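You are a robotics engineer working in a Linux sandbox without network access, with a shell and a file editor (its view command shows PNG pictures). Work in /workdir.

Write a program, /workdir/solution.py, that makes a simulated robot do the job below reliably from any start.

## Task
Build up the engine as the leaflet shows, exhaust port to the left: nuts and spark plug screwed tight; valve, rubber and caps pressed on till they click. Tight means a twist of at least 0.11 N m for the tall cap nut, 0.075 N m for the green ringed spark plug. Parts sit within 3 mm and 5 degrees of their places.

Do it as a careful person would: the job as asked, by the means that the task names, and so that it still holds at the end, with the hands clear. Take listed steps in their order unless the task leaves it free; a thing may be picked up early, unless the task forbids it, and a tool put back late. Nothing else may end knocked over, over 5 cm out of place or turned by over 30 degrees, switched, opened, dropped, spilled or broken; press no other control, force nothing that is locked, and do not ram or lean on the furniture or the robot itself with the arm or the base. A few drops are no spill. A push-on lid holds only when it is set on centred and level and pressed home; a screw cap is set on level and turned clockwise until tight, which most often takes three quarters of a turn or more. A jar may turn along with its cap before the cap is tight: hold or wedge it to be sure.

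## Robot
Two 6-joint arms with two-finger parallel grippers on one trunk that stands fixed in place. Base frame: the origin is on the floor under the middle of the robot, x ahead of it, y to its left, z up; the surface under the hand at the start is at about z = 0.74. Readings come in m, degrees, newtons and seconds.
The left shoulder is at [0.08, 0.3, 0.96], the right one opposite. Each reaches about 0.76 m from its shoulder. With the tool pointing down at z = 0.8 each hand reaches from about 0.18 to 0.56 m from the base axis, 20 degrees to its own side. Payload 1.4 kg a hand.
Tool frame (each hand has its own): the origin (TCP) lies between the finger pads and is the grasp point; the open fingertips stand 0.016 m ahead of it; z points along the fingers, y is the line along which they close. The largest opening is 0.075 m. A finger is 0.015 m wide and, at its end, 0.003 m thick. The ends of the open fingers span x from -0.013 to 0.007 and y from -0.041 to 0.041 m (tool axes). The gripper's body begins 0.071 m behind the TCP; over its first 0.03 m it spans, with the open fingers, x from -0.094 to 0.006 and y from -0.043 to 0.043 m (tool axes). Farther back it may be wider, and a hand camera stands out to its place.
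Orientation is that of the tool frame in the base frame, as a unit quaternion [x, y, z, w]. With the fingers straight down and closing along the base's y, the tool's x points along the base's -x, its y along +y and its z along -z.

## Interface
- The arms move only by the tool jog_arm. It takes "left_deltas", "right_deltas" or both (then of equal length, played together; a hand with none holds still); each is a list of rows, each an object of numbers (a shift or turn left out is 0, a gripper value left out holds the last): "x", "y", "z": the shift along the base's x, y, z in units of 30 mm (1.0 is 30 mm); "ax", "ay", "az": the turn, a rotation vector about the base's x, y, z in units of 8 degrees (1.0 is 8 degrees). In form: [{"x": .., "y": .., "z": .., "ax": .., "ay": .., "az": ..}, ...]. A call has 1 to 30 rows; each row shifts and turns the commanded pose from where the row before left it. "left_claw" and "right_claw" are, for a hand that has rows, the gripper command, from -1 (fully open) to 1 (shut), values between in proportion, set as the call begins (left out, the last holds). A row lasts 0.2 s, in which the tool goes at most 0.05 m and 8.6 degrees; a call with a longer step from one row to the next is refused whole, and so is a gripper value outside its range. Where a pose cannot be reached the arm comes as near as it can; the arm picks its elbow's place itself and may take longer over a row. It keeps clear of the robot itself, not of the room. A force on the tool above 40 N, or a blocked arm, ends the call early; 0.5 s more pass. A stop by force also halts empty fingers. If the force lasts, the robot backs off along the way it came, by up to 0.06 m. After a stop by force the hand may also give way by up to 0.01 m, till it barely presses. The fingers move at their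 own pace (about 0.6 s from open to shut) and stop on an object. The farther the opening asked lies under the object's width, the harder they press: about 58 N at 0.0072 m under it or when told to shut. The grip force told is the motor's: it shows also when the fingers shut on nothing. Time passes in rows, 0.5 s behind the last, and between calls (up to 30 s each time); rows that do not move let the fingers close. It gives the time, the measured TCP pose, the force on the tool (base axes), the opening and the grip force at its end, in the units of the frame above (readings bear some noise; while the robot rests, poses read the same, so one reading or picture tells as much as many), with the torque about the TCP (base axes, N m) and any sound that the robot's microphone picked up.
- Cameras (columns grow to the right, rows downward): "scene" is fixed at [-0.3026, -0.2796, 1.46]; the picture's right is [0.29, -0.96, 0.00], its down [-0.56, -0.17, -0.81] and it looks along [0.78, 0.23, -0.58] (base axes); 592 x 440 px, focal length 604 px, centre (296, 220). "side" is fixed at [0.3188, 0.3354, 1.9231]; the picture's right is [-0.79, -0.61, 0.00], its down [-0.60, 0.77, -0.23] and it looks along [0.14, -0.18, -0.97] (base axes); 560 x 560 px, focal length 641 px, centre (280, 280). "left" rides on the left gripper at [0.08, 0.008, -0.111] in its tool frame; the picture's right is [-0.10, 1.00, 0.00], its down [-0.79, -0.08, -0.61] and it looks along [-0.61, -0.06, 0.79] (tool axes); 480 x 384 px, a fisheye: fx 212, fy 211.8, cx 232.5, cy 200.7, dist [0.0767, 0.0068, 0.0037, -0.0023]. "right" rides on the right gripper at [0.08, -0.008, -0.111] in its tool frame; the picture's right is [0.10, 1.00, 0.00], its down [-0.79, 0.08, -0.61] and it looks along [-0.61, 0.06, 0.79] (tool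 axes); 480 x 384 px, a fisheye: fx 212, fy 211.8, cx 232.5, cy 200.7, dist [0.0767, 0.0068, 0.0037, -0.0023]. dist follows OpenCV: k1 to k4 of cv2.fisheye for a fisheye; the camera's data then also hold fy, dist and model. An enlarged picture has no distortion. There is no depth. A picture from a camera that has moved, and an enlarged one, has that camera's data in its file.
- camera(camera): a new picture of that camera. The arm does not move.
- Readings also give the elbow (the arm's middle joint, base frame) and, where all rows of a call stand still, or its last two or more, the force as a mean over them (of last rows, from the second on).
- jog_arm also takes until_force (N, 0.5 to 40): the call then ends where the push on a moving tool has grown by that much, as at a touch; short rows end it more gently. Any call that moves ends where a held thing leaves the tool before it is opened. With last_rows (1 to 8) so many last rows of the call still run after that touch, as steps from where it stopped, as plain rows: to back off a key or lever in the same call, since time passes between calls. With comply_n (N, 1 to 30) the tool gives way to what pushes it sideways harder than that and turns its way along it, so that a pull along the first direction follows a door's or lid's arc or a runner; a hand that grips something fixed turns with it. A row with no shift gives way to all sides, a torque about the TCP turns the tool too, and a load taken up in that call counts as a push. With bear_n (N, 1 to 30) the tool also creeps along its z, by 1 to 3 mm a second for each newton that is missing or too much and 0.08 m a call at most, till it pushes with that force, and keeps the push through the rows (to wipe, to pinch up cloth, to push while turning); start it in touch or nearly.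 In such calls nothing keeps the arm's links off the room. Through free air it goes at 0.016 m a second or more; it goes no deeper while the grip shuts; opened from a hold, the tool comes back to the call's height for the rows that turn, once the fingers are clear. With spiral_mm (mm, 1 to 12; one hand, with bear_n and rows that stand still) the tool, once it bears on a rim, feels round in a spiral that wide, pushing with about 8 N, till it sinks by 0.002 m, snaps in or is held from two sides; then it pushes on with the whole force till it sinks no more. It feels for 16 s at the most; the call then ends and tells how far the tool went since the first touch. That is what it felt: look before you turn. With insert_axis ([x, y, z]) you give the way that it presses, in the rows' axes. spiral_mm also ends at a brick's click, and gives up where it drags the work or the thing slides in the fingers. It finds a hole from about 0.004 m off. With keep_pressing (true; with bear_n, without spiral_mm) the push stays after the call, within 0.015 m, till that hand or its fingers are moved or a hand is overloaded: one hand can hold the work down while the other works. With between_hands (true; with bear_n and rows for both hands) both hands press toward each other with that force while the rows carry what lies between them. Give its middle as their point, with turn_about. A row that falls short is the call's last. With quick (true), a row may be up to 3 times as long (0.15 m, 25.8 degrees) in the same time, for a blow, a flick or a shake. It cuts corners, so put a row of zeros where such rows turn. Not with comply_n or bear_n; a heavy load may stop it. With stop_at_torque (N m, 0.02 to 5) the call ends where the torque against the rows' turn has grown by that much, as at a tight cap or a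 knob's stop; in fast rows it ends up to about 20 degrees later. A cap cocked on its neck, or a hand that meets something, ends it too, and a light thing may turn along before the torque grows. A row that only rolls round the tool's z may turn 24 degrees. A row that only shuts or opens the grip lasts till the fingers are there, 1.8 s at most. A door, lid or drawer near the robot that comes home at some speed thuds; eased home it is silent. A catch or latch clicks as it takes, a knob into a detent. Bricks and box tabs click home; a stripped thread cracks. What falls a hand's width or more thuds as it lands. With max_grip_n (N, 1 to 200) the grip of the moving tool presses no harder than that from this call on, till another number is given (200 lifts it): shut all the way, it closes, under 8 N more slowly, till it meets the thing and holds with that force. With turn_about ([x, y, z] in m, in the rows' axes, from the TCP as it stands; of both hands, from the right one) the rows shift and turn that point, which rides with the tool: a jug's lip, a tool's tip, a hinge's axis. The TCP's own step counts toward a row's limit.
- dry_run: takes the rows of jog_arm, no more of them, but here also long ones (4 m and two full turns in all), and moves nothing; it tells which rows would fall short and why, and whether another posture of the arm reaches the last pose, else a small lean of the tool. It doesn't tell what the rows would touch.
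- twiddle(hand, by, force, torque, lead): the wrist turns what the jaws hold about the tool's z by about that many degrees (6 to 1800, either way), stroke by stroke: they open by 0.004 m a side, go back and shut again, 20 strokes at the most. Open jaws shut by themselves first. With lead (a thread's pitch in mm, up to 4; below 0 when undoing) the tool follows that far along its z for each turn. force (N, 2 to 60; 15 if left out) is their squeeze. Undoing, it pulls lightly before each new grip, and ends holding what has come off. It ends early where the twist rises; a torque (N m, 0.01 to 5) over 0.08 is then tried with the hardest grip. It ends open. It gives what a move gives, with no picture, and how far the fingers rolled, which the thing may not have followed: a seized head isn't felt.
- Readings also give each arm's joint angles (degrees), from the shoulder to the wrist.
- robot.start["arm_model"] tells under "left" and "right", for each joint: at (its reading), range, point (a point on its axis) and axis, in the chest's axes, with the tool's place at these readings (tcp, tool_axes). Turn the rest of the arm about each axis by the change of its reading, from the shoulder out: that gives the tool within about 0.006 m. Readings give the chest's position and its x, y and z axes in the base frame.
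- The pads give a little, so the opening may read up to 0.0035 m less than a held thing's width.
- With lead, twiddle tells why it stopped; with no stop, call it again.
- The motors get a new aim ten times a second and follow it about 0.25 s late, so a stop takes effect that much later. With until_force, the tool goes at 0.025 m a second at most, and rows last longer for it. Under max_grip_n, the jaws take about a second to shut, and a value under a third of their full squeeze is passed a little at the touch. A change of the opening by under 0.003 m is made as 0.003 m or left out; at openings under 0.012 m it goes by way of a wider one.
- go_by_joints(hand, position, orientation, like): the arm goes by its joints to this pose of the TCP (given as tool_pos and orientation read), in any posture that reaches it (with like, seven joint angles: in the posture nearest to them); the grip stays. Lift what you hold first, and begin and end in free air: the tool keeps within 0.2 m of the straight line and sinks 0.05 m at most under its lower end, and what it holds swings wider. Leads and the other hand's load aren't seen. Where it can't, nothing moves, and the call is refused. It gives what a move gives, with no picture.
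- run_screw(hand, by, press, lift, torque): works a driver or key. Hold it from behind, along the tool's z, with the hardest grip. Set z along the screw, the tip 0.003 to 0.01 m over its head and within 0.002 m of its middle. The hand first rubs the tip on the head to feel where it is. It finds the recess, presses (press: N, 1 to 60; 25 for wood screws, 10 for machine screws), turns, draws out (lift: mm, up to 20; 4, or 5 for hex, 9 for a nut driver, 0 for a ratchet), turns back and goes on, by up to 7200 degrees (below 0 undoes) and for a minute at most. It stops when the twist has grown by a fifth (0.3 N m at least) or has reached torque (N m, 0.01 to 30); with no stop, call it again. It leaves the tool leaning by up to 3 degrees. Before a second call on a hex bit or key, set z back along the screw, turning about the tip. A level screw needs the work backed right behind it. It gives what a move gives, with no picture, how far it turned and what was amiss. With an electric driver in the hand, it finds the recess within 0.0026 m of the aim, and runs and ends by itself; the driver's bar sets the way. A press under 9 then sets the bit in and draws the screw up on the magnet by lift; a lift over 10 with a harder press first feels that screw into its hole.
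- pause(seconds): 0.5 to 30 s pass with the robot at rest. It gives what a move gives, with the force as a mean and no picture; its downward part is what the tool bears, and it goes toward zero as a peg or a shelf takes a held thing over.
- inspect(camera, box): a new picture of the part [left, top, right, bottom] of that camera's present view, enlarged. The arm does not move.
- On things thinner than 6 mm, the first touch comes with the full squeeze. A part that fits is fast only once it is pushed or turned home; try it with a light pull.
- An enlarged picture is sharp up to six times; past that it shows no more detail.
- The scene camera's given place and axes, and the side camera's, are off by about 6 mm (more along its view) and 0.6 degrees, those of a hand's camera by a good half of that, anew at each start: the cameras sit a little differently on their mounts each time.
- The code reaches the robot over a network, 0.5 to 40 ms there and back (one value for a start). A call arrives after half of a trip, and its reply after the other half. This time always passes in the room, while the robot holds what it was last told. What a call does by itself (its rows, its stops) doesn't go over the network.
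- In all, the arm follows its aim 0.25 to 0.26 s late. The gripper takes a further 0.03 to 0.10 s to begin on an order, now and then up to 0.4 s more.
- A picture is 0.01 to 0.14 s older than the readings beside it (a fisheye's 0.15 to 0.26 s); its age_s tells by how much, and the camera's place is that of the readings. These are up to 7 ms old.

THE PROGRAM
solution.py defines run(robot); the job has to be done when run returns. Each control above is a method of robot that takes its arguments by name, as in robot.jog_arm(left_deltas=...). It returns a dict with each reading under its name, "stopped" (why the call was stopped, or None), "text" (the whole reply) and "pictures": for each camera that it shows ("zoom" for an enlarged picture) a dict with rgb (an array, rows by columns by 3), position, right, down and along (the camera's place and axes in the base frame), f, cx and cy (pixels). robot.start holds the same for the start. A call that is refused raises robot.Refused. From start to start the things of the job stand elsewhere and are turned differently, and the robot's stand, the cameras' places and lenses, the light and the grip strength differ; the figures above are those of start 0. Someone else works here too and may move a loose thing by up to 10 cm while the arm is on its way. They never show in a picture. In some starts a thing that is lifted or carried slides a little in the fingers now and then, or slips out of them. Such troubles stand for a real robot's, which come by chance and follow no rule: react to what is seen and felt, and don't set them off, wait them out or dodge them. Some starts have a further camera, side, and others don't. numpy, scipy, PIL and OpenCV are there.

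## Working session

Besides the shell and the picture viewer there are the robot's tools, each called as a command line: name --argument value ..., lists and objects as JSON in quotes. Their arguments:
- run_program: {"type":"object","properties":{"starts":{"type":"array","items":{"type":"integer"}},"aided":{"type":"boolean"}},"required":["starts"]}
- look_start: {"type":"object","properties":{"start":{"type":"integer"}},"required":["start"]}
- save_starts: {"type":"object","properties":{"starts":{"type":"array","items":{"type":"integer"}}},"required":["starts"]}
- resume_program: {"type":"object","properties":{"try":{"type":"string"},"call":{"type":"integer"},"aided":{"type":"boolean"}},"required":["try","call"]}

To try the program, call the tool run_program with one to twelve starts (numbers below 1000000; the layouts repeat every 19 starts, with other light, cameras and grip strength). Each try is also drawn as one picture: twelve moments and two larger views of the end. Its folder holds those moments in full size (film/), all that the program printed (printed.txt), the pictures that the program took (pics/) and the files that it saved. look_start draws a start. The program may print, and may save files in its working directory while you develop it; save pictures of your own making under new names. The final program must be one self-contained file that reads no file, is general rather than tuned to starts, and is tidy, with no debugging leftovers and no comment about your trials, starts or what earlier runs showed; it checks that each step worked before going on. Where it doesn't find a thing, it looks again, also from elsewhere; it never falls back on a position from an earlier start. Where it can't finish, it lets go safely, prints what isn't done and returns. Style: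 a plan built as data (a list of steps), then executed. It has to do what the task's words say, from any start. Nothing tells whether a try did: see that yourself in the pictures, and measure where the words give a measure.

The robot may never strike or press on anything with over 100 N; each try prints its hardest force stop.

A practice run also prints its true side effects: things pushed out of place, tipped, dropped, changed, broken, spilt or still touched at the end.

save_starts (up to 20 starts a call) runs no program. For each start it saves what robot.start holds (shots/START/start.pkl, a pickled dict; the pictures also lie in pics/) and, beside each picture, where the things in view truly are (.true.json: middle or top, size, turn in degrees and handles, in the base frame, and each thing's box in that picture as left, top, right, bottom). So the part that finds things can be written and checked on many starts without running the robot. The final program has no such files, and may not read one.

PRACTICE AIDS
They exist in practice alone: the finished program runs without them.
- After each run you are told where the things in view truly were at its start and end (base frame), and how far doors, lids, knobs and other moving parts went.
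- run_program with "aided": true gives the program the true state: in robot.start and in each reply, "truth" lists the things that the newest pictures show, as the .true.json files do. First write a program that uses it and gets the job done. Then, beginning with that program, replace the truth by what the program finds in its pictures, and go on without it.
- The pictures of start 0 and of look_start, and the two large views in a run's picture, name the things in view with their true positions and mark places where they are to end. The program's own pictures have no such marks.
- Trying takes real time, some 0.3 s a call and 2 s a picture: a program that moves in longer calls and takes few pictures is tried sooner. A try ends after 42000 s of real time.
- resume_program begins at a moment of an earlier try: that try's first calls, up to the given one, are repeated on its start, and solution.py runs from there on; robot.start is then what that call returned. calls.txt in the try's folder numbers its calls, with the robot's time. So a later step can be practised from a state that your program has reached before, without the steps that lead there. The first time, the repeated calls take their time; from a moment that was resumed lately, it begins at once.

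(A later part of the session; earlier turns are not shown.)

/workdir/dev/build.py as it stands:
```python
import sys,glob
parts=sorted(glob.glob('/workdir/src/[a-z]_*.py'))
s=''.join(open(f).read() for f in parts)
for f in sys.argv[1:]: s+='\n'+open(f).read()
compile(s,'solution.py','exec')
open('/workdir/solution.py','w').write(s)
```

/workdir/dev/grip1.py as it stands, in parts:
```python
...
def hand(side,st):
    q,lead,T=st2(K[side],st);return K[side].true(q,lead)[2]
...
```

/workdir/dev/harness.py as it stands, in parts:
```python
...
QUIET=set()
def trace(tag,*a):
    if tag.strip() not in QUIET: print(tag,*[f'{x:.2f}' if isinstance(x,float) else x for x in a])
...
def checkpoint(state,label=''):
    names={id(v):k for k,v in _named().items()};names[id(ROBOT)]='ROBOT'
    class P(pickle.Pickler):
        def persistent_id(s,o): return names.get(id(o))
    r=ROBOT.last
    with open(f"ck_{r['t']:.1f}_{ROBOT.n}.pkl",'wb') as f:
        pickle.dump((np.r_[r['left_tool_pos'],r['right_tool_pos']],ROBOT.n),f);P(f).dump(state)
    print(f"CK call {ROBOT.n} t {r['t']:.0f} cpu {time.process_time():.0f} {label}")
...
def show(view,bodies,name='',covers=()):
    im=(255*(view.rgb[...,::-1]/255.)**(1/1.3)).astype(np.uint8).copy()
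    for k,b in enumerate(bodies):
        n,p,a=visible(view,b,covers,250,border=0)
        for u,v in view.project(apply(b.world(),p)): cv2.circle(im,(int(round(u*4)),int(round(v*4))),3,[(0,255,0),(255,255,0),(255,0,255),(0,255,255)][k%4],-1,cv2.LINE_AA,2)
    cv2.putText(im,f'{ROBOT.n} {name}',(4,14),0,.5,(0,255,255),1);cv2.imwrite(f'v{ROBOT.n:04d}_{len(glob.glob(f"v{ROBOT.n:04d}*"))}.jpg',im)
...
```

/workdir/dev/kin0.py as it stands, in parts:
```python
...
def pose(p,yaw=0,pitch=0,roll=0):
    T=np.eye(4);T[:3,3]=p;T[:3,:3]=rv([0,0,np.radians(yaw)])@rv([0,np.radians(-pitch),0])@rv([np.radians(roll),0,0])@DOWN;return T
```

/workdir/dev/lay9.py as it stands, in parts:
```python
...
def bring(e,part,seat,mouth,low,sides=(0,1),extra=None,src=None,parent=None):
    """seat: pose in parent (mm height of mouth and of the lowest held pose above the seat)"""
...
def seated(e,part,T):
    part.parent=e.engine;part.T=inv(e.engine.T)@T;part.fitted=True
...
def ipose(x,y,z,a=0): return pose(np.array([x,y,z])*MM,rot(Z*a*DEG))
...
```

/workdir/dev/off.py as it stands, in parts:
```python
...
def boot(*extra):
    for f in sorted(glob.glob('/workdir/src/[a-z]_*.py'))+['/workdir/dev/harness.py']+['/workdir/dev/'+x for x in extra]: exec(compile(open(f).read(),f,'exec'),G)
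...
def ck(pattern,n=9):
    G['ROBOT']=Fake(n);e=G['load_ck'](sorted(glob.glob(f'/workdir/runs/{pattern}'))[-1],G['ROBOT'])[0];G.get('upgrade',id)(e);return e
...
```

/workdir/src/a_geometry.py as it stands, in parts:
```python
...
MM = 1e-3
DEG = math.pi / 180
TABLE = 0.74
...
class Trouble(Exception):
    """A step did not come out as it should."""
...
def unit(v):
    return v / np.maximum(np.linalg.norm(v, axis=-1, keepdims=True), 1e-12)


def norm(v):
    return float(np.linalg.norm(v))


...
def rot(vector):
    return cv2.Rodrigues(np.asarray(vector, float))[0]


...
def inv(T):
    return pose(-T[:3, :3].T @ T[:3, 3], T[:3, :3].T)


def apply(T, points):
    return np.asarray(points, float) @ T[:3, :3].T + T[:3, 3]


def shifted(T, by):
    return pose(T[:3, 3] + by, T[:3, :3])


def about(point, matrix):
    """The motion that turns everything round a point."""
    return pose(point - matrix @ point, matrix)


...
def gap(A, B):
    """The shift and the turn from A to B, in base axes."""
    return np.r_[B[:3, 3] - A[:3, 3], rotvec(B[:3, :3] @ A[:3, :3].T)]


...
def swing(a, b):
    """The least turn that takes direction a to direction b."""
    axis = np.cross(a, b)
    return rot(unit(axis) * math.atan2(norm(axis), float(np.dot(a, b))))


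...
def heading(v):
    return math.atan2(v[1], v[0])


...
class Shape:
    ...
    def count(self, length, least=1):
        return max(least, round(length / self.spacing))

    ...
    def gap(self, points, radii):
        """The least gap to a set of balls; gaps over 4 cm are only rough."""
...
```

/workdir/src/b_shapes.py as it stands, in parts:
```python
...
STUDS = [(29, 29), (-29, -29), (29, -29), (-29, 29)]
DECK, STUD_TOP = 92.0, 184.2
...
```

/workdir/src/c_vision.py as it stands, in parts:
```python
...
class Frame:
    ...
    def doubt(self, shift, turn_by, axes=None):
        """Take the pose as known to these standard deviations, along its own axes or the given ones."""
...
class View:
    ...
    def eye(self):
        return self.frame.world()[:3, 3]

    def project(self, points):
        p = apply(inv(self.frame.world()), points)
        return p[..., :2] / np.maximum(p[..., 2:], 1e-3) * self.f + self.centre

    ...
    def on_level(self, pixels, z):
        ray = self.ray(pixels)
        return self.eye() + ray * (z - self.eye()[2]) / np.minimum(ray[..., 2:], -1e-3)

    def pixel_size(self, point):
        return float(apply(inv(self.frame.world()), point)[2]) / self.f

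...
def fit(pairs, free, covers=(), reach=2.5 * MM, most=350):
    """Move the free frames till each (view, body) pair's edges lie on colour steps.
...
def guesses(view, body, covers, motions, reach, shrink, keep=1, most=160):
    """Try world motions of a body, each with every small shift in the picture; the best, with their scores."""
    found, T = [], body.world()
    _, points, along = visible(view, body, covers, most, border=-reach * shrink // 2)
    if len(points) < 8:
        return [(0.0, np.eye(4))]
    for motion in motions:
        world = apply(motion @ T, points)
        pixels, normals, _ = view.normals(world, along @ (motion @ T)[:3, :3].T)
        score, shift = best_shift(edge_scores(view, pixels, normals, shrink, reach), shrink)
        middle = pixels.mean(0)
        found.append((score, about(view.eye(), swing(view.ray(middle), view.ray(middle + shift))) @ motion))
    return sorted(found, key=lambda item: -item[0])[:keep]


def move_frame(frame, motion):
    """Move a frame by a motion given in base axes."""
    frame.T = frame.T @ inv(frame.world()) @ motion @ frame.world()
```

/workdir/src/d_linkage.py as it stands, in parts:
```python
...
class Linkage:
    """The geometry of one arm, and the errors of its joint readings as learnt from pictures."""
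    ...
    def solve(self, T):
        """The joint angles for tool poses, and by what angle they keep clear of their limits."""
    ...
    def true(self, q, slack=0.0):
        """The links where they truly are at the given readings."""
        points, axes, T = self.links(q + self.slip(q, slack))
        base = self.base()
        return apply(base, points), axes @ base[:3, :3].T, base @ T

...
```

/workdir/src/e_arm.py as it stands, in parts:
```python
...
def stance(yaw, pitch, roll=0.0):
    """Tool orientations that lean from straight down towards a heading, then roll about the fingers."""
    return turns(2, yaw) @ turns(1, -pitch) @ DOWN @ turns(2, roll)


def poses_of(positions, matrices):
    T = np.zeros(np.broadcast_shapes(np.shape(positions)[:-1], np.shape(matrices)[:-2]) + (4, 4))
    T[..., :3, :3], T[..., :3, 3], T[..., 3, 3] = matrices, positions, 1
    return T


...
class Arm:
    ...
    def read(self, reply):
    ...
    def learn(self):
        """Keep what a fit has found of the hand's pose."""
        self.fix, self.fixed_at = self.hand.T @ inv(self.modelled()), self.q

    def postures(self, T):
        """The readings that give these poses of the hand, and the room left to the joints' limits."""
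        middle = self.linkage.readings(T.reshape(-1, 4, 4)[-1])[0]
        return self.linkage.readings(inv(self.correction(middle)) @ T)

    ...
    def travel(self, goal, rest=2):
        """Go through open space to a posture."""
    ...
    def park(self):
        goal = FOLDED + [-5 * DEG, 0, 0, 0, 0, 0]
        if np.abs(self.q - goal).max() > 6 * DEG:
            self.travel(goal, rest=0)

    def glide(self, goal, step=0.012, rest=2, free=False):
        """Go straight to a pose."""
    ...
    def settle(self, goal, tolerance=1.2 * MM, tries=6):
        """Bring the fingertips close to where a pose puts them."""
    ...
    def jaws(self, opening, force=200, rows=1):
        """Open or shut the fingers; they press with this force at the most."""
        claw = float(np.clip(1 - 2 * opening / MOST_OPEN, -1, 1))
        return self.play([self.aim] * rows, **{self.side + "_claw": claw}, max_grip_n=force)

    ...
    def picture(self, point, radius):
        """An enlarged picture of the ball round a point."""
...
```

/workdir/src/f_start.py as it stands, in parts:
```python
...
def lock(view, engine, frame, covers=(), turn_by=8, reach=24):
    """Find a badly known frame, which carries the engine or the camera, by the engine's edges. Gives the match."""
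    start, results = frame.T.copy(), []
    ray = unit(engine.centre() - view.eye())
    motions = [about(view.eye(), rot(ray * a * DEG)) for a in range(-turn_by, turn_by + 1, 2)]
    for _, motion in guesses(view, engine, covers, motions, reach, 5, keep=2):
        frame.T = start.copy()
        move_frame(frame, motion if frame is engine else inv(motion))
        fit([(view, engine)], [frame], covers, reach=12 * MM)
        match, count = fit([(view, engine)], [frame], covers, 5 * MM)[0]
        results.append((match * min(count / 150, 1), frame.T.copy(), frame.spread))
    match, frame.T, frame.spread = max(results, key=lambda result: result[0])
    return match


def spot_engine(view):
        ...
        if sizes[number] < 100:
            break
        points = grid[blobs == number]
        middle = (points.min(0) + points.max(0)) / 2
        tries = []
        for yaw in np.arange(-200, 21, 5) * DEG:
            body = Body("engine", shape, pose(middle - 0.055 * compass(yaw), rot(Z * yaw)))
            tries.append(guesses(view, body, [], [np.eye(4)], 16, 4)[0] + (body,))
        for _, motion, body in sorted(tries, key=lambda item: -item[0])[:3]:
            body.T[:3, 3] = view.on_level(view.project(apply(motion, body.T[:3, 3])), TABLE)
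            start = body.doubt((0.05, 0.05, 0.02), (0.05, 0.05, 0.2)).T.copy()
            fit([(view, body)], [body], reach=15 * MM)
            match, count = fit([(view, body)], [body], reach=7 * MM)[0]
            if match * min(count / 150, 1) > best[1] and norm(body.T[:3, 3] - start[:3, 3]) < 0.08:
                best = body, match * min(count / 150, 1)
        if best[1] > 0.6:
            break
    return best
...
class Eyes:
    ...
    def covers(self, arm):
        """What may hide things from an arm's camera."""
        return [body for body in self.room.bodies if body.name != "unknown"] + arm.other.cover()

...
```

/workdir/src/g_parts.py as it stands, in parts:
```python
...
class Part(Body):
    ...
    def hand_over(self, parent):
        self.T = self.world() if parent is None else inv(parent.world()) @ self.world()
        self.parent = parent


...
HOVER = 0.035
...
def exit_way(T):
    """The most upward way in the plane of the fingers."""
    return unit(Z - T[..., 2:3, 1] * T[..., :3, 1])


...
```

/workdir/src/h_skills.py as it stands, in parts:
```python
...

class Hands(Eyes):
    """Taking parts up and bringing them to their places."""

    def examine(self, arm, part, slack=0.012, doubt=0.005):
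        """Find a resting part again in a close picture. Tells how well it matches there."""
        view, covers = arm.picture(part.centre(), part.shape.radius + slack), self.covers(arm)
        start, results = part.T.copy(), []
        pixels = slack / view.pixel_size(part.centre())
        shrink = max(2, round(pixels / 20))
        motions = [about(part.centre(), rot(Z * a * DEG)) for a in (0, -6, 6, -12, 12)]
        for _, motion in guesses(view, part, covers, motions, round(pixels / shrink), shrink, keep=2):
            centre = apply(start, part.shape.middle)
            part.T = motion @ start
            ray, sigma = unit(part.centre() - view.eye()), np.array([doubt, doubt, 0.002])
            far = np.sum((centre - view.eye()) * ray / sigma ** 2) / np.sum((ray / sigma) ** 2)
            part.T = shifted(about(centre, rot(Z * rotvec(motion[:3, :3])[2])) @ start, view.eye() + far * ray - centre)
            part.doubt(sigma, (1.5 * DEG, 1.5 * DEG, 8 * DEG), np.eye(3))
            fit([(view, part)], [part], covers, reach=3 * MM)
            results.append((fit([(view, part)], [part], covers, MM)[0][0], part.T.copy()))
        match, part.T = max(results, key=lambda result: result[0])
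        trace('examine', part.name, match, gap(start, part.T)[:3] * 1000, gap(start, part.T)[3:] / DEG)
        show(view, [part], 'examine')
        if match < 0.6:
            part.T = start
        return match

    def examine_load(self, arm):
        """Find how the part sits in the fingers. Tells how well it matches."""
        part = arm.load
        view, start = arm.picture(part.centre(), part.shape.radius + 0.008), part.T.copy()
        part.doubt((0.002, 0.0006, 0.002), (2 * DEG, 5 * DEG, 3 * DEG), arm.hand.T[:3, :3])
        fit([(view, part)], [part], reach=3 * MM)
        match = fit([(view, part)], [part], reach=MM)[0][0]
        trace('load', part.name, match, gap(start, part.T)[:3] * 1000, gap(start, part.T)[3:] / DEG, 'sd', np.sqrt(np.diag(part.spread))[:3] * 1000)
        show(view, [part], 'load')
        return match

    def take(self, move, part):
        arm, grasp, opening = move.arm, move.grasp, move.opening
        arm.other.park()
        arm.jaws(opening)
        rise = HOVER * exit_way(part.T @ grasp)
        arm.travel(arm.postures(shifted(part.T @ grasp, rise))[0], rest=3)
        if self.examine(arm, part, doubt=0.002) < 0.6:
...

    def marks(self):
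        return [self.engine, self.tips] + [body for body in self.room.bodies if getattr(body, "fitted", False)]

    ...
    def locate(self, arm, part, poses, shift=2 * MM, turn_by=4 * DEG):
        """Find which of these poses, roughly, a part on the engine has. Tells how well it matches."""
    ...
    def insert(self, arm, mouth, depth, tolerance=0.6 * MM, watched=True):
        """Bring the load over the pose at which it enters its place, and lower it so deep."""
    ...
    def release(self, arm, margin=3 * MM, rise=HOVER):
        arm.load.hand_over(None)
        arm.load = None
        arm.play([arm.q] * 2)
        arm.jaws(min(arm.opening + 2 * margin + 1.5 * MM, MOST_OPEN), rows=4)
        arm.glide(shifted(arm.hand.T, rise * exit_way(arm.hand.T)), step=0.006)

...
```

```bash
cd /workdir/dev; cat > t21.py <<'EOF'
from off import *
boot('lay9.py')
E=pickle.load(open('eng_side.pkl','rb'))
for lay in (9,0):
  st=pickle.load(open(f'/workdir/shots/{lay}/start.pkl','rb'))
  T=E[lay];T=pose((*T[:2,3],TABLE),rot(Z*heading(T[:3,0])));print(lay,T[:3,3],heading(T[:3,0])/DEG)
  for side in ('left','right'):
    L=Linkage(st,side)
    for xy,z in [(s,196) for s in STUDS]+[((0,0),186)]:
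      p=apply(T,np.array([*xy,z])*MM);out=heading(p-L.foot);res=[]
      for lean in (-45,-30,-15,0,15,24,30,36,42,48,54,60):
        yaw=out+np.arange(-180,180,5)*DEG
        R=stance(yaw,np.full(len(yaw),lean*DEG));q,room=L.solve(poses_of(p-R@np.array([0,0,.012]),R))
        ok=room>5*DEG;res.append(f'{lean}:{ok.sum()*5}')
      print(' ',side,xy,'r %.2f'%norm((p-L.foot)[:2]),*res)
print(L.limits/DEG)
for k in range(19): print(k,E[k][:2,3].round(3),round(heading(E[k][:3,0])/DEG),end='; ')
EOF
python3 t21.py
```

```text
9 [ 0.48 -0.08  0.74] -90.17093968543541
  left (29, 29) r 0.61 -45:0 -30:0 -15:0 0:0 15:0 24:0 30:0 36:0 42:45 48:75 54:95 60:105
  left (-29, -29) r 0.53 -45:30 -30:20 -15:0 0:0 15:0 24:55 30:105 36:115 42:135 48:135 54:145 60:145
  left (29, -29) r 0.57 -45:10 -30:0 -15:0 0:0 15:0 24:0 30:0 36:75 42:95 48:115 54:125 60:125
  left (-29, 29) r 0.57 -45:10 -30:0 -15:0 0:0 15:0 24:0 30:0 36:65 42:95 48:105 54:115 60:125
  left (0, 0) r 0.57 -45:10 -30:0 -15:0 0:0 15:0 24:0 30:15 36:75 42:105 48:115 54:125 60:125
  right (29, 29) r 0.49 -45:40 -30:40 -15:30 0:0 15:55 24:135 30:145 36:155 42:155 48:155 54:155 60:155
  right (-29, -29) r 0.47 -45:60 -30:60 -15:50 0:0 15:145 24:155 30:155 36:165 42:165 48:155 54:155 60:155
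  right (29, -29) r 0.44 -45:60 -30:70 -15:70 0:70 15:185 24:175 30:175 36:175 42:165 48:165 54:165 60:155
  right (-29, 29) r 0.51 -45:40 -30:30 -15:10 0:0 15:0 24:85 30:115 36:135 42:135 48:145 54:145 60:145
  right (0, 0) r 0.48 -45:60 -30:50 -15:50 0:0 15:135 24:155 30:155 36:165 42:165 48:155 54:155 60:155
0 [ 0.5  -0.07  0.74] -135.38970806129336
  left (29, 29) r 0.60 -45:0 -30:0 -15:0 0:0 15:0 24:0 30:0 36:0 42:55 48:85 54:105 60:115
  left (-29, -29) r 0.55 -45:20 -30:10 -15:0 0:0 15:0 24:0 30:65 36:95 42:115 48:125 54:125 60:135
  left (29, -29) r 0.55 -45:20 -30:10 -15:0 0:0 15:0 24:0 30:75 36:105 42:115 48:125 54:135 60:135
  left (-29, 29) r 0.61 -45:0 -30:0 -15:0 0:0 15:0 24:0 30:0 36:0 42:55 48:85 54:95 60:105
  left (0, 0) r 0.58 -45:10 -30:0 -15:0 0:0 15:0 24:0 30:0 36:65 42:95 48:105 54:115 60:125
  right (29, 29) r 0.48 -45:50 -30:50 -15:40 0:0 15:125 24:145 30:155 36:155 42:155 48:155 54:155 60:155
  right (-29, -29) r 0.52 -45:40 -30:30 -15:10 0:0 15:0 24:85 30:115 36:135 42:135 48:145 54:145 60:145
  right (29, -29) r 0.46 -45:60 -30:60 -15:50 0:10 15:155 24:165 30:165 36:165 42:165 48:165 54:155 60:155
  right (-29, 29) r 0.53 -45:30 -30:20 -15:0 0:0 15:0 24:35 30:95 36:115 42:125 48:135 54:135 60:145
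  right (0, 0) r 0.50 -45:40 -30:40 -15:30 0:0 15:45 24:135 30:145 36:155 42:155 48:155 54:155 60:155
[[-100.  100.]
 [ -88.  118.]
 [   2.  175.]
 [ -88.   88.]
 [   2.  178.]
 [-118.  118.]]
0 [ 0.5  -0.07] -135; 1 [ 0.39 -0.09] -90; 2 [ 0.51 -0.17] -87; 3 [ 0.49 -0.05] -135; 4 [ 0.53 -0.09] -135; 5 [ 0.53 -0.1 ] -135; 6 [ 0.49 -0.14] -135; 7 [ 0.5  -0.05] -135; 8 [ 0.46 -0.09] 178; 9 [ 0.48 -0.08] -90; 10 [0.48 0.01] -90; 11 [ 0.5  -0.07] -135; 12 [0.39 0.25] -91; 13 [ 0.44 -0.04] -90; 14 [ 0.48 -0.13] -135; 15 [ 0.47 -0.1 ] -135; 16 [ 0.45 -0.04] -90; 17 [ 0.49 -0.05] -135; 18 [0.49 0.01] -90; 
```

```bash
cd /workdir/dev; cat > exp16.py <<'EOF'
def script(robot,e):
    P=e.P;QUIET.update(['step','settle','line up'])
    part=P['w0'];arm,at_=bring(e,part,ipose(*STUDS[0],171),STUD_TOP-171,9)
    tool=e.insert(arm,lambda:at_(STUD_TOP-171),4.5*MM,.5*MM)
    e.release(arm,margin=1.5*MM,rise=.04)
    e.locate(arm,part,[at_(0),at_(5),at_(13)]);seated(e,part,at_(0));checkpoint(e,'w0')
    part=P['n1'];arm,at_=bring(e,part,ipose(*STUDS[0],173.5),STUD_TOP-173.5,2,extra=lambda T:((np.arccos(-T[...,2,2])-36*DEG)/(12*DEG))**2+5*(T[...,2,0]>0))
    checkpoint(e,'n1 held')
    tool=e.insert(arm,lambda:at_(STUD_TOP-173.5),4*MM,.6*MM)
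    checkpoint(e,'n1 on')
EOF
python3 build.py harness.py lay9.py exp16.py
```

```text
(no output)
```

resume_program --try "039_start9" --call 450

```text
start 9: the program ran to its end; ended at 592 s after 104 calls; force stops 0; side effects: engine washer is still touched; picture: runs/040_start9/film.png
truly, at the start (base frame, m): base gasket middle [0.32, 0.125, 0.755], turned -105.0 degrees; copper head gasket middle [0.351, 0.241, 0.755], turned -105.0 degrees; finned barrel middle [0.511, 0.103, 0.777], turned 93.0 degrees; cylinder head middle [0.511, 0.3, 0.756], turned -16.0 degrees; hollow dowel middle [0.662, 0.052, 0.748], turned -68.0 degrees; hollow dowel middle [0.408, -0.37, 0.748], turned -119.0 degrees; thick washer middle [0.308, -0.025, 0.756], turned -90.0 degrees; thick washer middle [0.308, -0.075, 0.756], turned -90.0 degrees; thick washer middle [0.308, -0.125, 0.756], turned -90.0 degrees; thick washer middle [0.308, -0.175, 0.756], turned -90.0 degrees; tall cap nut middle [0.392, -0.057, 0.752], turned 65.0 degrees; tall cap nut middle [0.405, -0.104, 0.747], turned -170.0 degrees; tall cap nut middle [0.35, -0.125, 0.761], turned -90.0 degrees; tall cap nut middle [0.293, -0.274, 0.747], turned -171.0 degrees; green ringed spark plug middle [0.586, -0.253, 0.75], turned -114.0 degrees; plug cap middle [0.474, -0.322, 0.75], turned -133.0 degrees
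truly, at the end (base frame, m): copper head gasket middle [0.49, -0.09, 0.898], turned -91.0 degrees; finned barrel middle [0.49, -0.08, 0.86], turned -90.0 degrees; cylinder head middle [0.489, -0.091, 0.915], turned -90.0 degrees; thick washer middle [0.517, -0.116, 0.933], turned -56.0 degrees; thick washer middle [0.319, -0.073, 0.756], turned -84.0 degrees; thick washer middle [0.328, -0.123, 0.756], turned -81.0 degrees; thick washer middle [0.332, -0.173, 0.756], turned -81.0 degrees; tall cap nut middle [0.404, -0.046, 0.746], turned 10.0 degrees; tall cap nut middle [0.408, -0.103, 0.747], turned -180.0 degrees; tall cap nut middle [0.366, -0.118, 0.761], turned -84.0 degrees; tall cap nut middle [0.293, -0.274, 0.747], turned -171.0 degrees; green ringed spark plug middle [0.586, -0.253, 0.75], turned -114.0 degrees; plug cap middle [0.474, -0.322, 0.75], turned -133.0 degrees; reed valve middle [0.671, -0.254, 0.762], turned 67.0 degrees; inlet rubber middle [0.353, -0.419, 0.755], turned -105.0 degrees; oil filler cap middle [0.478, -0.23, 0.83], turned -17.0 degrees
  File "solution.py", line 1973, in insert
    raise Trouble(f"the {part.name} does not go on")
<run_path>.Trouble: the washer does not go on
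```

```bash
cd /workdir/runs/040_start9; cut -c1-200 log.txt | head -70; grep -v "stopped=None" replies.txt | cut -c1-250 | head; ls v*.jpg | head -40
```

```text
resumed /workdir/runs/039_start9/ck_511.0_450.pkl 511.6 [ 0.1 -1.1 -3.  -0.1  0.  -0.1]
examine washer 0.96 [-0.37  0.55  0.61] [ 0.18 -0.16 12.11]
plan washer cost 2.07 cpu 0.4 [('right', 'lean 30', 30, [0.03, 0.03, 0.18], 1.0)]
examine washer 0.99 [ 1.46 -0.65  0.76] [0.1  0.11 5.57]
grip 15.00 35.10
load washer 0.47 [-0.55  0.08  0.78] [-1.05 -1.92  1.47] sd [0.84 1.21 0.77]
watched True
load washer 0.50 [-0.16  0.    0.73] [ 0.28  1.94 -0.38] sd [0.87 1.24 0.73]
off [3.58 1.27] height 3.49 [ 0.81 -0.72  0.52]
off [-2.03 -2.31] height 3.66 [-1.34 -0.73  1.26]
off [-0.5   0.38] height 3.08 [-0.74 -2.5   4.84]
off [-0.09  0.22] height 3.29 [-0.34 -3.44  5.53]
off [0.02 0.39] height 3.31 [-0.44 -3.88  5.61]
off [0.08 0.54] height 3.49 [ 0.13 -4.38  5.66]
off [-0.52 -0.7 ] height 3.88 [ 0.17 -3.25  4.67]
off [1.13 0.17] height 2.14 [-0.   -3.44  4.44]
off [0.31 0.7 ] height 8.23 [ 0.15 -2.    3.26]
off [-0.35  0.86] height 3.99 [ 1.4  -2.09  2.28]
off [-0.63  0.66] height 3.93 [ 1.44 -1.09  1.5 ]
off [0.06 0.49] height 3.85 [ 1.45 -1.15  2.03]
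lowered [-0.03  0.07  0.87 -1.67  1.   -1.65]
load washer 0.45 [-0.23  0.09  0.17] [ 0.5  -1.3  -0.71] sd [0.85 1.2  0.74]
off [ 0.2  -0.34] height 7.37 [ 1.22 -1.99  2.06]
lowered [-0.26  0.1   0.89 -1.82  2.42 -1.61]
load washer 0.45 [-0.17  0.42  0.09] [-0.47 -1.38  0.64] sd [0.86 1.21 0.74]
off [0.86 1.38] height 8.14 [-0.09 -1.67  3.19]
off [-3.37 -1.27] height 8.14 [ 0.78 -1.15  0.86]
off [ 3.21 -0.34] height 0.61 [ 1.6  -2.3   0.18]
off [-0.03  0.64] height 3.26 [ 3.72  0.36 -3.5 ]
off [-0.17 -0.85] height 3.80 [ 3.64  1.48 -4.7 ]
off [ 0.21 -1.25] height 3.92 [ 3.58  1.89 -4.64]
off [ 0.65 -1.23] height 4.13 [ 3.56  1.5  -4.18]
off [ 0.53 -1.  ] height 4.32 [ 3.69  1.41 -3.94]
off [0.08 0.51] height 4.80 [ 2.27  0.57 -3.38]
lowered [-0.07 -0.63  0.34 -5.6   0.2   3.92]
Traceback (most recent call last):
  File "solution.py", line 2063, in run
    try: script(ROBOT,restore())
         ~~~~~~^^^^^^^^^^^^^^^^^
  File "solution.py", line 2136, in script
    tool=e.insert(arm,lambda:at_(STUD_TOP-171),4.5*MM,.5*MM)
  File "solution.py", line 1973, in insert
    raise Trouble(f"the {part.name} does not go on")
<run_path>.Trouble: the washer does not go on
v0453_0.jpg
v0456_0.jpg
v0467_0.jpg
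v0472_0.jpg
v0475_0.jpg
v0475_1.jpg
v0478_0.jpg
v0478_1.jpg
v0481_0.jpg
v0481_1.jpg
v0484_0.jpg
v0484_1.jpg
v0487_0.jpg
v0487_1.jpg
v0490_0.jpg
v0490_1.jpg
v0493_0.jpg
v0493_1.jpg
v0496_0.jpg
v0496_1.jpg
v0499_0.jpg
v0499_1.jpg
v0502_0.jpg
v0502_1.jpg
v0505_0.jpg
v0505_1.jpg
v0508_0.jpg
v0508_1.jpg
v0511_0.jpg
v0511_1.jpg
v0514_0.jpg
v0517_0.jpg
v0517_1.jpg
v0520_0.jpg
v0520_1.jpg
v0523_0.jpg
v0526_0.jpg
v0526_1.jpg
v0529_0.jpg
v0529_1.jpg
```

```bash
cd /workdir/runs/040_start9; cat ../../dev/mont.py; python3 ../../dev/mont.py 4 0.8 v0456_0.jpg v0467_0.jpg v0472_0.jpg v0487_0.jpg v0487_1.jpg v0511_0.jpg v0511_1.jpg v0520_1.jpg; sed -n 1,22p replies.txt | cut -c1-170
```

```text
import sys,cv2,numpy as np
def mont(ims,cols,out='/tmp/a.png',scale=1,gain=1):
    ims=[cv2.imread(i) if isinstance(i,str) else i for i in ims]
    h=max(i.shape[0] for i in ims);w=max(i.shape[1] for i in ims)
    W=np.zeros((h*((len(ims)+cols-1)//cols),w*cols,3),np.uint8)
    for k,i in enumerate(ims):
        if i.ndim==2: i=cv2.cvtColor(i,cv2.COLOR_GRAY2BGR)
        W[k//cols*h:k//cols*h+i.shape[0],k%cols*w:k%cols*w+i.shape[1]]=i
    if gain!=1: W=(255*(W/255.)**(1/gain)).astype(np.uint8)
    if scale!=1: W=cv2.resize(W,None,fx=scale,fy=scale,interpolation=cv2.INTER_AREA if scale<1 else cv2.INTER_CUBIC)
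    cv2.imwrite(out,W)
if __name__=='__main__':
    mont(sys.argv[3:],int(sys.argv[1]),scale=float(sys.argv[2]),gain=1.3)
451 jog_arm {'left_deltas': 17} stopped=None | t: 515.6 / left joints allow a turn about the tool's z of: [150.0, -150.0]
452 jog_arm {'right_deltas': 10} stopped=None | t: 518.2 / right joints allow a turn about the tool's z of: [220.0, -20.0]
453 inspect {'camera': 'right', 'box': [195.46506581574727, 70.02218188684648, 263.1442876358208, 132.43353925330626]} stopped=None | 6.31 times; it has an f, cx and cy o
454 jog_arm {'right_deltas': 1, 'right_claw': 0.19999999999999996, 'max_grip_n': 200} stopped=None | t: 520.0 / right joints allow a turn about the tool's z of: [220.0, -
455 jog_arm {'right_deltas': 16} stopped=None | t: 523.7 / right joints allow a turn about the tool's z of: [110.0, -130.0]
456 inspect {'camera': 'right', 'box': [203.20232586663033, 113.48699396464772, 271.6210309549989, 180.83814127725825]} stopped=None | 6.65 times; it has an f, cx and cy 
457 jog_arm {'right_deltas': 2} stopped=None | t: 524.8 / right joints allow a turn about the tool's z of: [120.0, -120.0]
458 jog_arm {'right_deltas': 6} stopped=None | t: 526.5 / right joints allow a turn about the tool's z of: [40.0, -120.0]
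459 jog_arm {'right_deltas': 3} stopped=None | t: 527.6 / right joints allow a turn about the tool's z of: [40.0, -120.0]
460 jog_arm {'right_deltas': 3} stopped=None | t: 528.9 / right joints allow a turn about the tool's z of: [120.0, -120.0]
461 jog_arm {'right_deltas': 3} stopped=None | t: 530.0 / right joints allow a turn about the tool's z of: [120.0, -120.0]
462 jog_arm {'right_deltas': 3} stopped=None | t: 531.2 / right joints allow a turn about the tool's z of: [120.0, -120.0]
463 jog_arm {'right_deltas': 3} stopped=None | t: 532.4 / right joints allow a turn about the tool's z of: [120.0, -120.0]
464 jog_arm {'right_deltas': 3} stopped=None | t: 533.5 / right joints allow a turn about the tool's z of: [120.0, -120.0]
465 jog_arm {'right_deltas': 7, 'right_claw': 1.0, 'max_grip_n': 40} stopped=None | t: 536.0 / right joints allow a turn about the tool's z of: [120.0, -120.0]
466 jog_arm {'right_deltas': 8} stopped=None | t: 538.2 / right joints allow a turn about the tool's z of: [120.0, -120.0]
467 inspect {'camera': 'right', 'box': [200.23893671678334, 152.03769419221754, 270.8156787257833, 222.70570859835308]} stopped=None | 6.65 times; it has an f, cx and cy 
468 jog_arm {'right_deltas': 15} stopped=None | t: 541.9 / right joints allow a turn about the tool's z of: [180.0, -50.0]
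469 jog_arm {'left_deltas': 19} stopped=None | t: 546.9 / left joints allow a turn about the tool's z of: [70.0, -170.0]
470 inspect {'camera': 'left', 'box': [116.17368403951076, 11.499271729382286, 297.41776492395616, 185.91609110678115]} stopped=None | 1.93 times; it has an f, cx and cy 
471 inspect {'camera': 'right', 'box': [141.99588353606282, 26.45511734750164, 356.104685323754, 243.54194071712067]} stopped=None | 1.69 times; it has an f, cx and cy of
472 inspect {'camera': 'right', 'box': [200.2101894131634, 152.03977176715063, 270.7872440185805, 222.70875955072225]} stopped=None | 6.65 times; it has an f, cx and cy o
```

View /tmp/a.png

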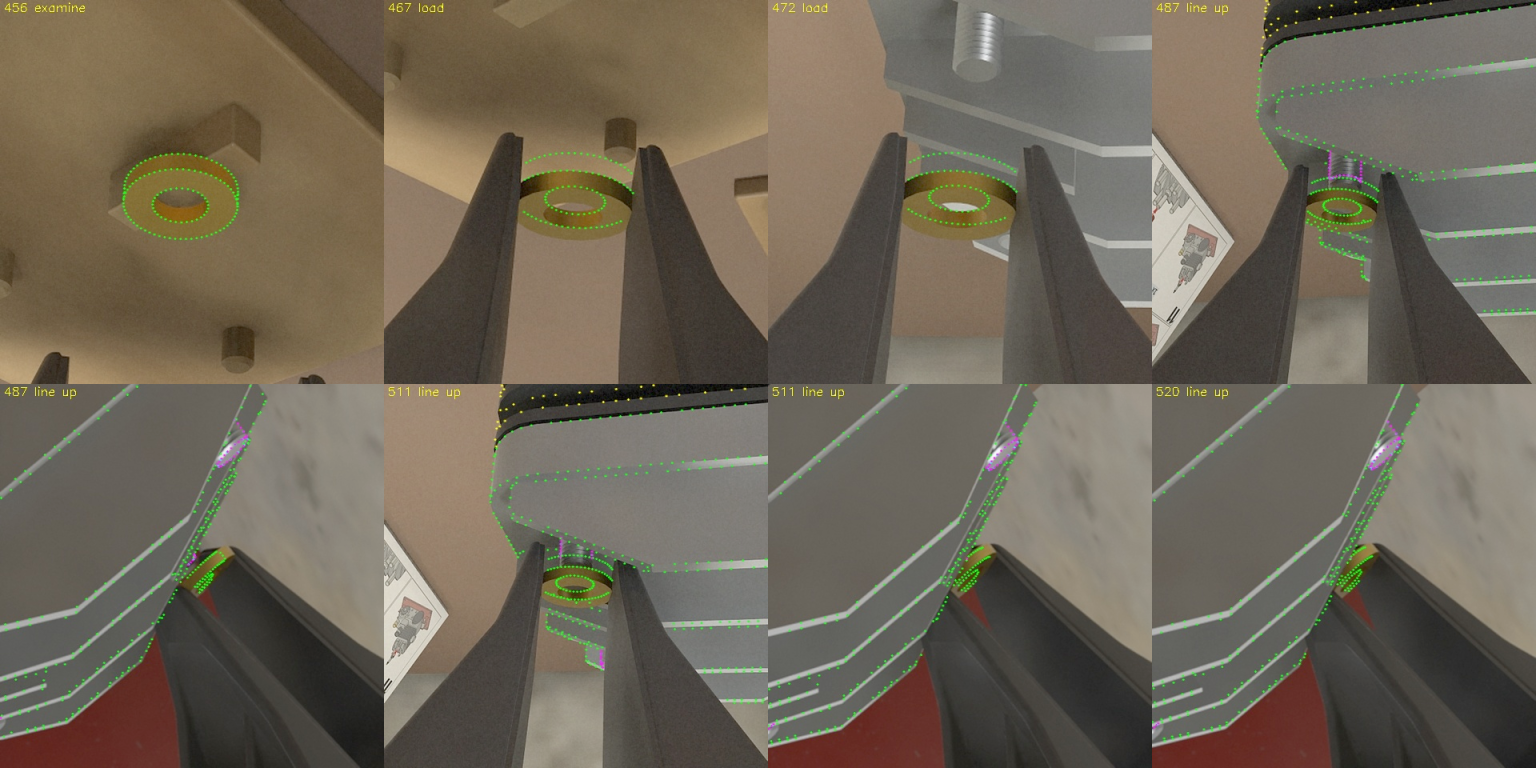

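```bash
cd /workdir/runs; ls 040_start9 | grep -v "^v0" | tr '\n' ' '; ls 040_start9/film 040_start9/pics | head -30 | tr '\n' ' '; python3 ../dev/mont.py 2 0.8 040_start9/v0453_0.jpg 040_start9/v0456_0.jpg; cd ../dev; cat > t22.py <<'EOF'
from off import *
boot('lay9.py')
f=open(sys.argv[1]+'/moves.pkl','rb');k=0
e=ck('039_start9/ck_*450*')
while k<int(sys.argv[2]):
    try: tag,side,path,q,aim,w,load,ft=pickle.load(f)
    except EOFError: break
    k+=1;a=e.arms[side=='right'];print(side,load,'lag',(q-path[-1])/DEG,'err',gap(a.linkage.true(path[-1])[2],a.linkage.true(q)[2])[:3]*1000,'at',a.linkage.true(q)[2][:3,3]*1000,ft[:3])
EOF
python3 t22.py ../runs/040_start9 8
```

```text
calls.txt film film.png log.txt moves.pkl pics printed.txt replies.txt solution.py 040_start9/film: 00_446s.png 01_472s.png 02_472s.png 03_497s.png 04_497s.png 05_524s.png 06_524s.png 07_552s.png 08_552s.png 09_582s.png 10_582s.png 11_592s.png  040_start9/pics: 508_zoom.json 508_zoom.png 511_zoom.json 511_zoom.png 515_zoom.json 515_zoom.png 526_zoom.json 526_zoom.png 529_zoom.json 529_zoom.png 530_zoom.json 530_zoom.png 531_zoom.json 531_zoom.png 533_zoom.json left None lag [-0.67 -0.51 -0.18  0.23 -0.94 -1.02] err [-1.17  0.02  2.  ] at [ 232.75  283.37 1031.38] [ 0.  -3.3  2.4]
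right None lag [ 0.58  0.18 -0.17  0.12  0.22  0.45] err [-2.    1.67 -0.54] at [270.39 -52.87 842.33] [-3.4 -4.9 -0.1]
right None lag [-0.03  0.17 -0.06 -0.4  -0.28  0.25] err [ 0.46  1.72 -0.18] at [301.15 -27.63 801.86] [-2.3 -4.7  2.1]
right None lag [-0.08  0.09  0.22  0.4   0.28  0.48] err [-1.59 -3.19 -2.03] at [301.05 -33.7  786.77] [-0.1  1.4  4.7]
right None lag [ 0.01  0.14 -0.18  0.58 -0.23  0.03] err [-1.5  -0.55 -0.91] at [301.12 -31.05 767.94] [ 0.6 -0.5  2.7]
right washer lag [-0.03 -0.03  0.06  0.24 -0.12 -0.14] err [-0.88 -0.95 -0.46] at [301.6  -30.7  802.82] [ 0.5 -0.1 -5.1]
right washer lag [-0.52 -0.26  1.06 -0.34 -0.04  0.15] err [-0.96 -4.64 -3.01] at [ 512.5  -135.57  955.85] [-11.5  -2.4  -4.2]
left None lag [-0.4   0.17 -0.12  0.21 -0.3   0.03] err [-1.32 -2.18 -1.3 ] at [434.5  -12.02 988.34] [-4.8  3.3 -0.6]
```

View /workdir/runs/040_start9/film.png

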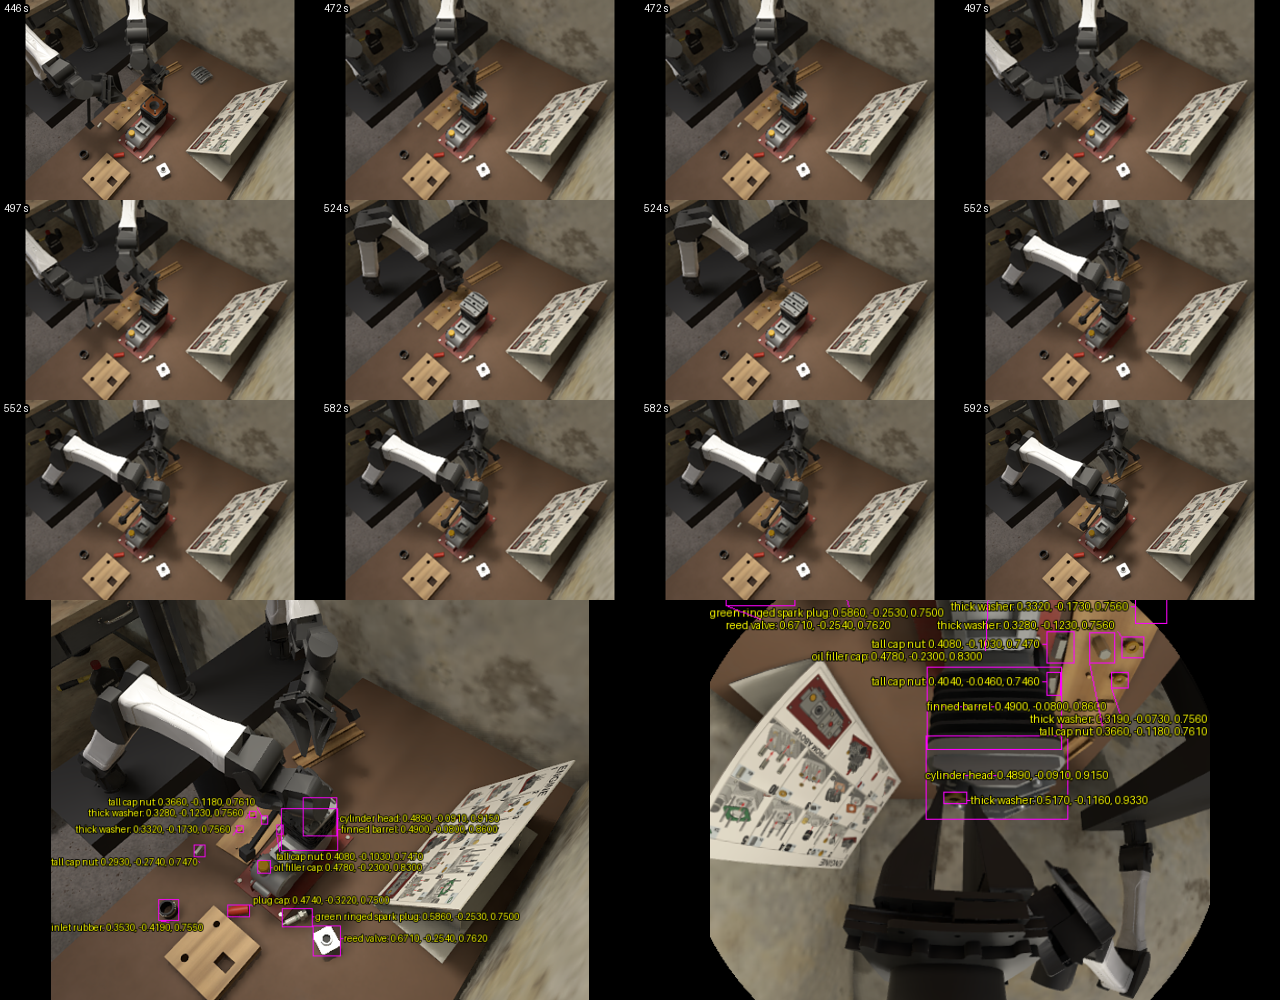

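```bash
cd /workdir/runs; python3 - <<'EOF'
import cv2,glob,numpy as np
fs=[sorted(glob.glob('022_start9/film/*'))[0]]+[f for f in sorted(glob.glob('040_start9/film/*'))][0:8:1]
fs=[fs[0],fs[1],fs[4],fs[6],fs[8]]
print(fs)
ims=[]
for f in fs:
    im=cv2.imread(f);h,w=im.shape[:2];ims.append(cv2.resize(im[int(h*.35):int(h*.8),int(w*.2):int(w*.6)],(300,280),interpolation=cv2.INTER_CUBIC))
cv2.imwrite('/tmp/a.png',np.hstack(ims))
EOF
```

```text
['022_start9/film/00_0s.png', '040_start9/film/00_446s.png', '040_start9/film/03_497s.png', '040_start9/film/05_524s.png', '040_start9/film/07_552s.png']
```

View /tmp/a.png

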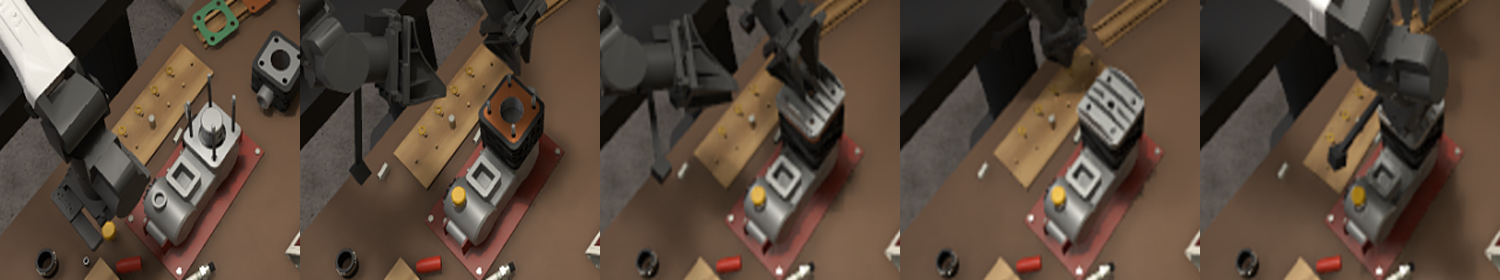

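```bash
cd /workdir; python3 - <<'EOF'
import re
def sub(path,a,b,n=1):
    s=open(path).read();assert s.count(a)>=1,(path,a);open(path,'w').write(s.replace(a,b) if n==0 else s.replace(a,b,n))
sub('src/c_vision.py','''    """Try world motions of a body, each with every small shift in the picture; the best, with their scores."""''','''    """Try world motions of a body, each with every small shift in the picture.

    Gives the best ones: the score, the motion, and the turn about the eye that makes the shift."""''')
sub('src/c_vision.py','return [(0.0, np.eye(4))]','return [(0.0, np.eye(4), np.eye(4))]')
sub('src/c_vision.py','found.append((score, about(view.eye(), swing(view.ray(middle), view.ray(middle + shift))) @ motion))','found.append((score, motion, about(view.eye(), swing(view.ray(middle), view.ray(middle + shift)))))')
sub('src/c_vision.py','''def move_frame(''','''def refind(view, body, covers, motions, slack, shift, turn_by, axes):
    """Fit a body that may be off by some slack, or by one of the motions. Gives its match and its edge count.

    Shift and turn_by are the doubts along the axes."""
    start, centre, results = body.T.copy(), body.centre(), []
    pixels = slack / view.pixel_size(centre)
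    shrink = max(2, round(pixels / 20))
    for _, motion, glance in guesses(view, body, covers, motions, max(round(pixels / shrink), 2), shrink, keep=2):
        ray, way = unit(apply(glance @ motion, centre) - view.eye()), centre - view.eye()
        far = np.sum((way @ axes) * (ray @ axes) / np.square(shift)) / np.sum(np.square(ray @ axes / shift))
        body.T = start
        move_frame(body, shifted(motion, view.eye() + far * ray - apply(motion, centre)))
        fit([(view, body)], [body.doubt(shift, turn_by, axes)], covers, reach=2 * MM)
        results.append((fit([(view, body)], [body], covers, MM)[0], body.T.copy()))
    result, body.T = max(results, key=lambda item: item[0][0])
    return result


def move_frame(''')
sub('src/f_start.py','''    for _, motion in guesses(view, engine, covers, motions, reach, 5, keep=2):
        frame.T = start.copy()
        move_frame(frame, motion if frame is engine else inv(motion))''','''    for _, motion, glance in guesses(view, engine, covers, motions, reach, 5, keep=2):
        frame.T = start.copy()
        move_frame(frame, inv(glance @ motion))''')
sub('src/f_start.py','"""Find a badly known frame, which carries the engine or the camera, by the engine\'s edges. Gives the match."""','"""Find a badly known frame that carries the camera by the engine\'s edges. Gives the match."""')
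sub('src/f_start.py','''        for _, motion, body in sorted(tries, key=lambda item: -item[0])[:3]:
            body.T[:3, 3] = view.on_level(view.project(apply(motion, body.T[:3, 3])), TABLE)''','''        for _, _, glance, body in sorted(tries, key=lambda item: -item[0])[:3]:
            body.T[:3, 3] = view.on_level(view.project(apply(glance, body.T[:3, 3])), TABLE)''')
s=open('src/h_skills.py').read()
a=s.index('    def examine(');b=s.index('    def marks(')
s=s[:a]+'''    def examine(self, arm, part, slack=0.012, doubt=0.005):
        """Find a resting part again in a close picture. Tells how well it matches there."""
        view, start = arm.picture(part.centre(), part.shape.radius + slack), part.T.copy()
        motions = [about(part.centre(), rot(Z * a * DEG)) for a in (0, -6, 6, -12, 12)]
        match = refind(view, part, self.covers(arm), motions, slack, np.array([doubt, doubt, 0.0015]),
                       (1.5 * DEG, 1.5 * DEG, 8 * DEG), np.eye(3))[0]
        trace('examine', part.name, match, gap(start, part.T)[:3] * 1000, gap(start, part.T)[3:] / DEG)
        show(view, [part], 'examine')
        if match < 0.6:
            part.T = start
        return match

    def examine_load(self, arm):
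        """Find how the part sits in the fingers. Tells how well it matches."""
        part, axes = arm.load, arm.hand.T[:3, :3]
        view, start = arm.picture(part.centre(), part.shape.radius + 0.008), part.T.copy()
        tips = apply(arm.hand.T, [0, 0, 0.01])
        motions = [about(tips, rot(axes[:, 1] * a * DEG)) for a in (0, -6, 6, -12, 12)]
        match = refind(view, part, [], motions, 0.006, np.array([0.0015, 0.0006, 0.0015]), (2 * DEG, 5 * DEG, 3 * DEG), axes)[0]
        trace('load', part.name, match, gap(start, part.T)[:3] * 1000, gap(start, part.T)[3:] / DEG, 'sd', np.sqrt(np.diag(part.spread))[:3] * 1000)
        show(view, [part], 'load')
        if match < 0.55:
            part.T = start
        return match

    def get_level(self, arm, point):
        """Learn from a wide picture of the big things round a point how high the hand is."""
        view, start = arm.picture(point, 0.16), arm.hand.T.copy()
        bodies = [body for body in self.fixtures if norm(body.centre() - point) < 0.2]
        free = [arm.hand.doubt(0.002, 0.005)] + [body.doubt((0.003, 0.003, 1e-5), (1e-5, 1e-5, 0.02)) for body in bodies]
        results = fit([(view, body) for body in bodies + [self.engine]], free, self.covers(arm), reach=6 * MM)
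        trace('level', np.array(results).T, gap(start, arm.hand.T)[:3] * 1000, gap(start, arm.hand.T)[3:] / DEG)
        show(view, bodies + [self.engine], 'level', self.covers(arm))
        arm.learn()

    def take(self, move, part):
        arm, grasp, opening = move.arm, move.grasp, move.opening
        arm.other.park()
        arm.jaws(opening)
        rise = HOVER * exit_way(part.T @ grasp)
        arm.travel(arm.postures(shifted(part.T @ grasp, rise))[0], rest=3)
        self.get_level(arm, part.centre())
        start = part.T.copy()
        if self.examine(arm, part, doubt=0.002) < 0.6:
            raise Trouble(f"the {part.name} is not where it was")
        grasp = regripped(part, start @ grasp, part.centre() - apply(start, part.shape.middle))
        arm.glide(shifted(part.T @ grasp, rise * 0.4), step=0.007, rest=3, free=True)
        start = part.T.copy()
        self.examine(arm, part, 0.004, 0.001)
        goal = part.T @ regripped(part, start @ grasp, part.centre() - apply(start, part.shape.middle))
        arm.glide(shifted(goal, rise * 0.03), step=0.005)
        arm.settle(goal)
        arm.jaws(0, part.kind.grip, rows=7)
        trace('grip', arm.opening * 1000, arm.reply[arm.side + '_grasp_force'])
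        part.hand_over(arm.hand)
        arm.load = part
        part.T[1, 3] -= apply(part.T, move.centre)[1]
        arm.glide(shifted(arm.hand.T, rise), step=0.008, rest=3)
        self.examine_load(arm)

'''+s[b:]
s=s.replace('''class Hands(Eyes):''','''def regripped(part, T, moved):
    """A hand pose, relative to a part that was found moved; a round part's spin does not count."""
    return inv(part.T) @ shifted(T, moved)


class Hands(Eyes):''')
open('src/h_skills.py','w').write(s)
EOF
grep -n "regripped" src/h_skills.py
```

```text
3:def regripped(part, T, moved):
56:        grasp = regripped(part, start @ grasp, part.centre() - apply(start, part.shape.middle))
60:        goal = part.T @ regripped(part, start @ grasp, part.centre() - apply(start, part.shape.middle))
```

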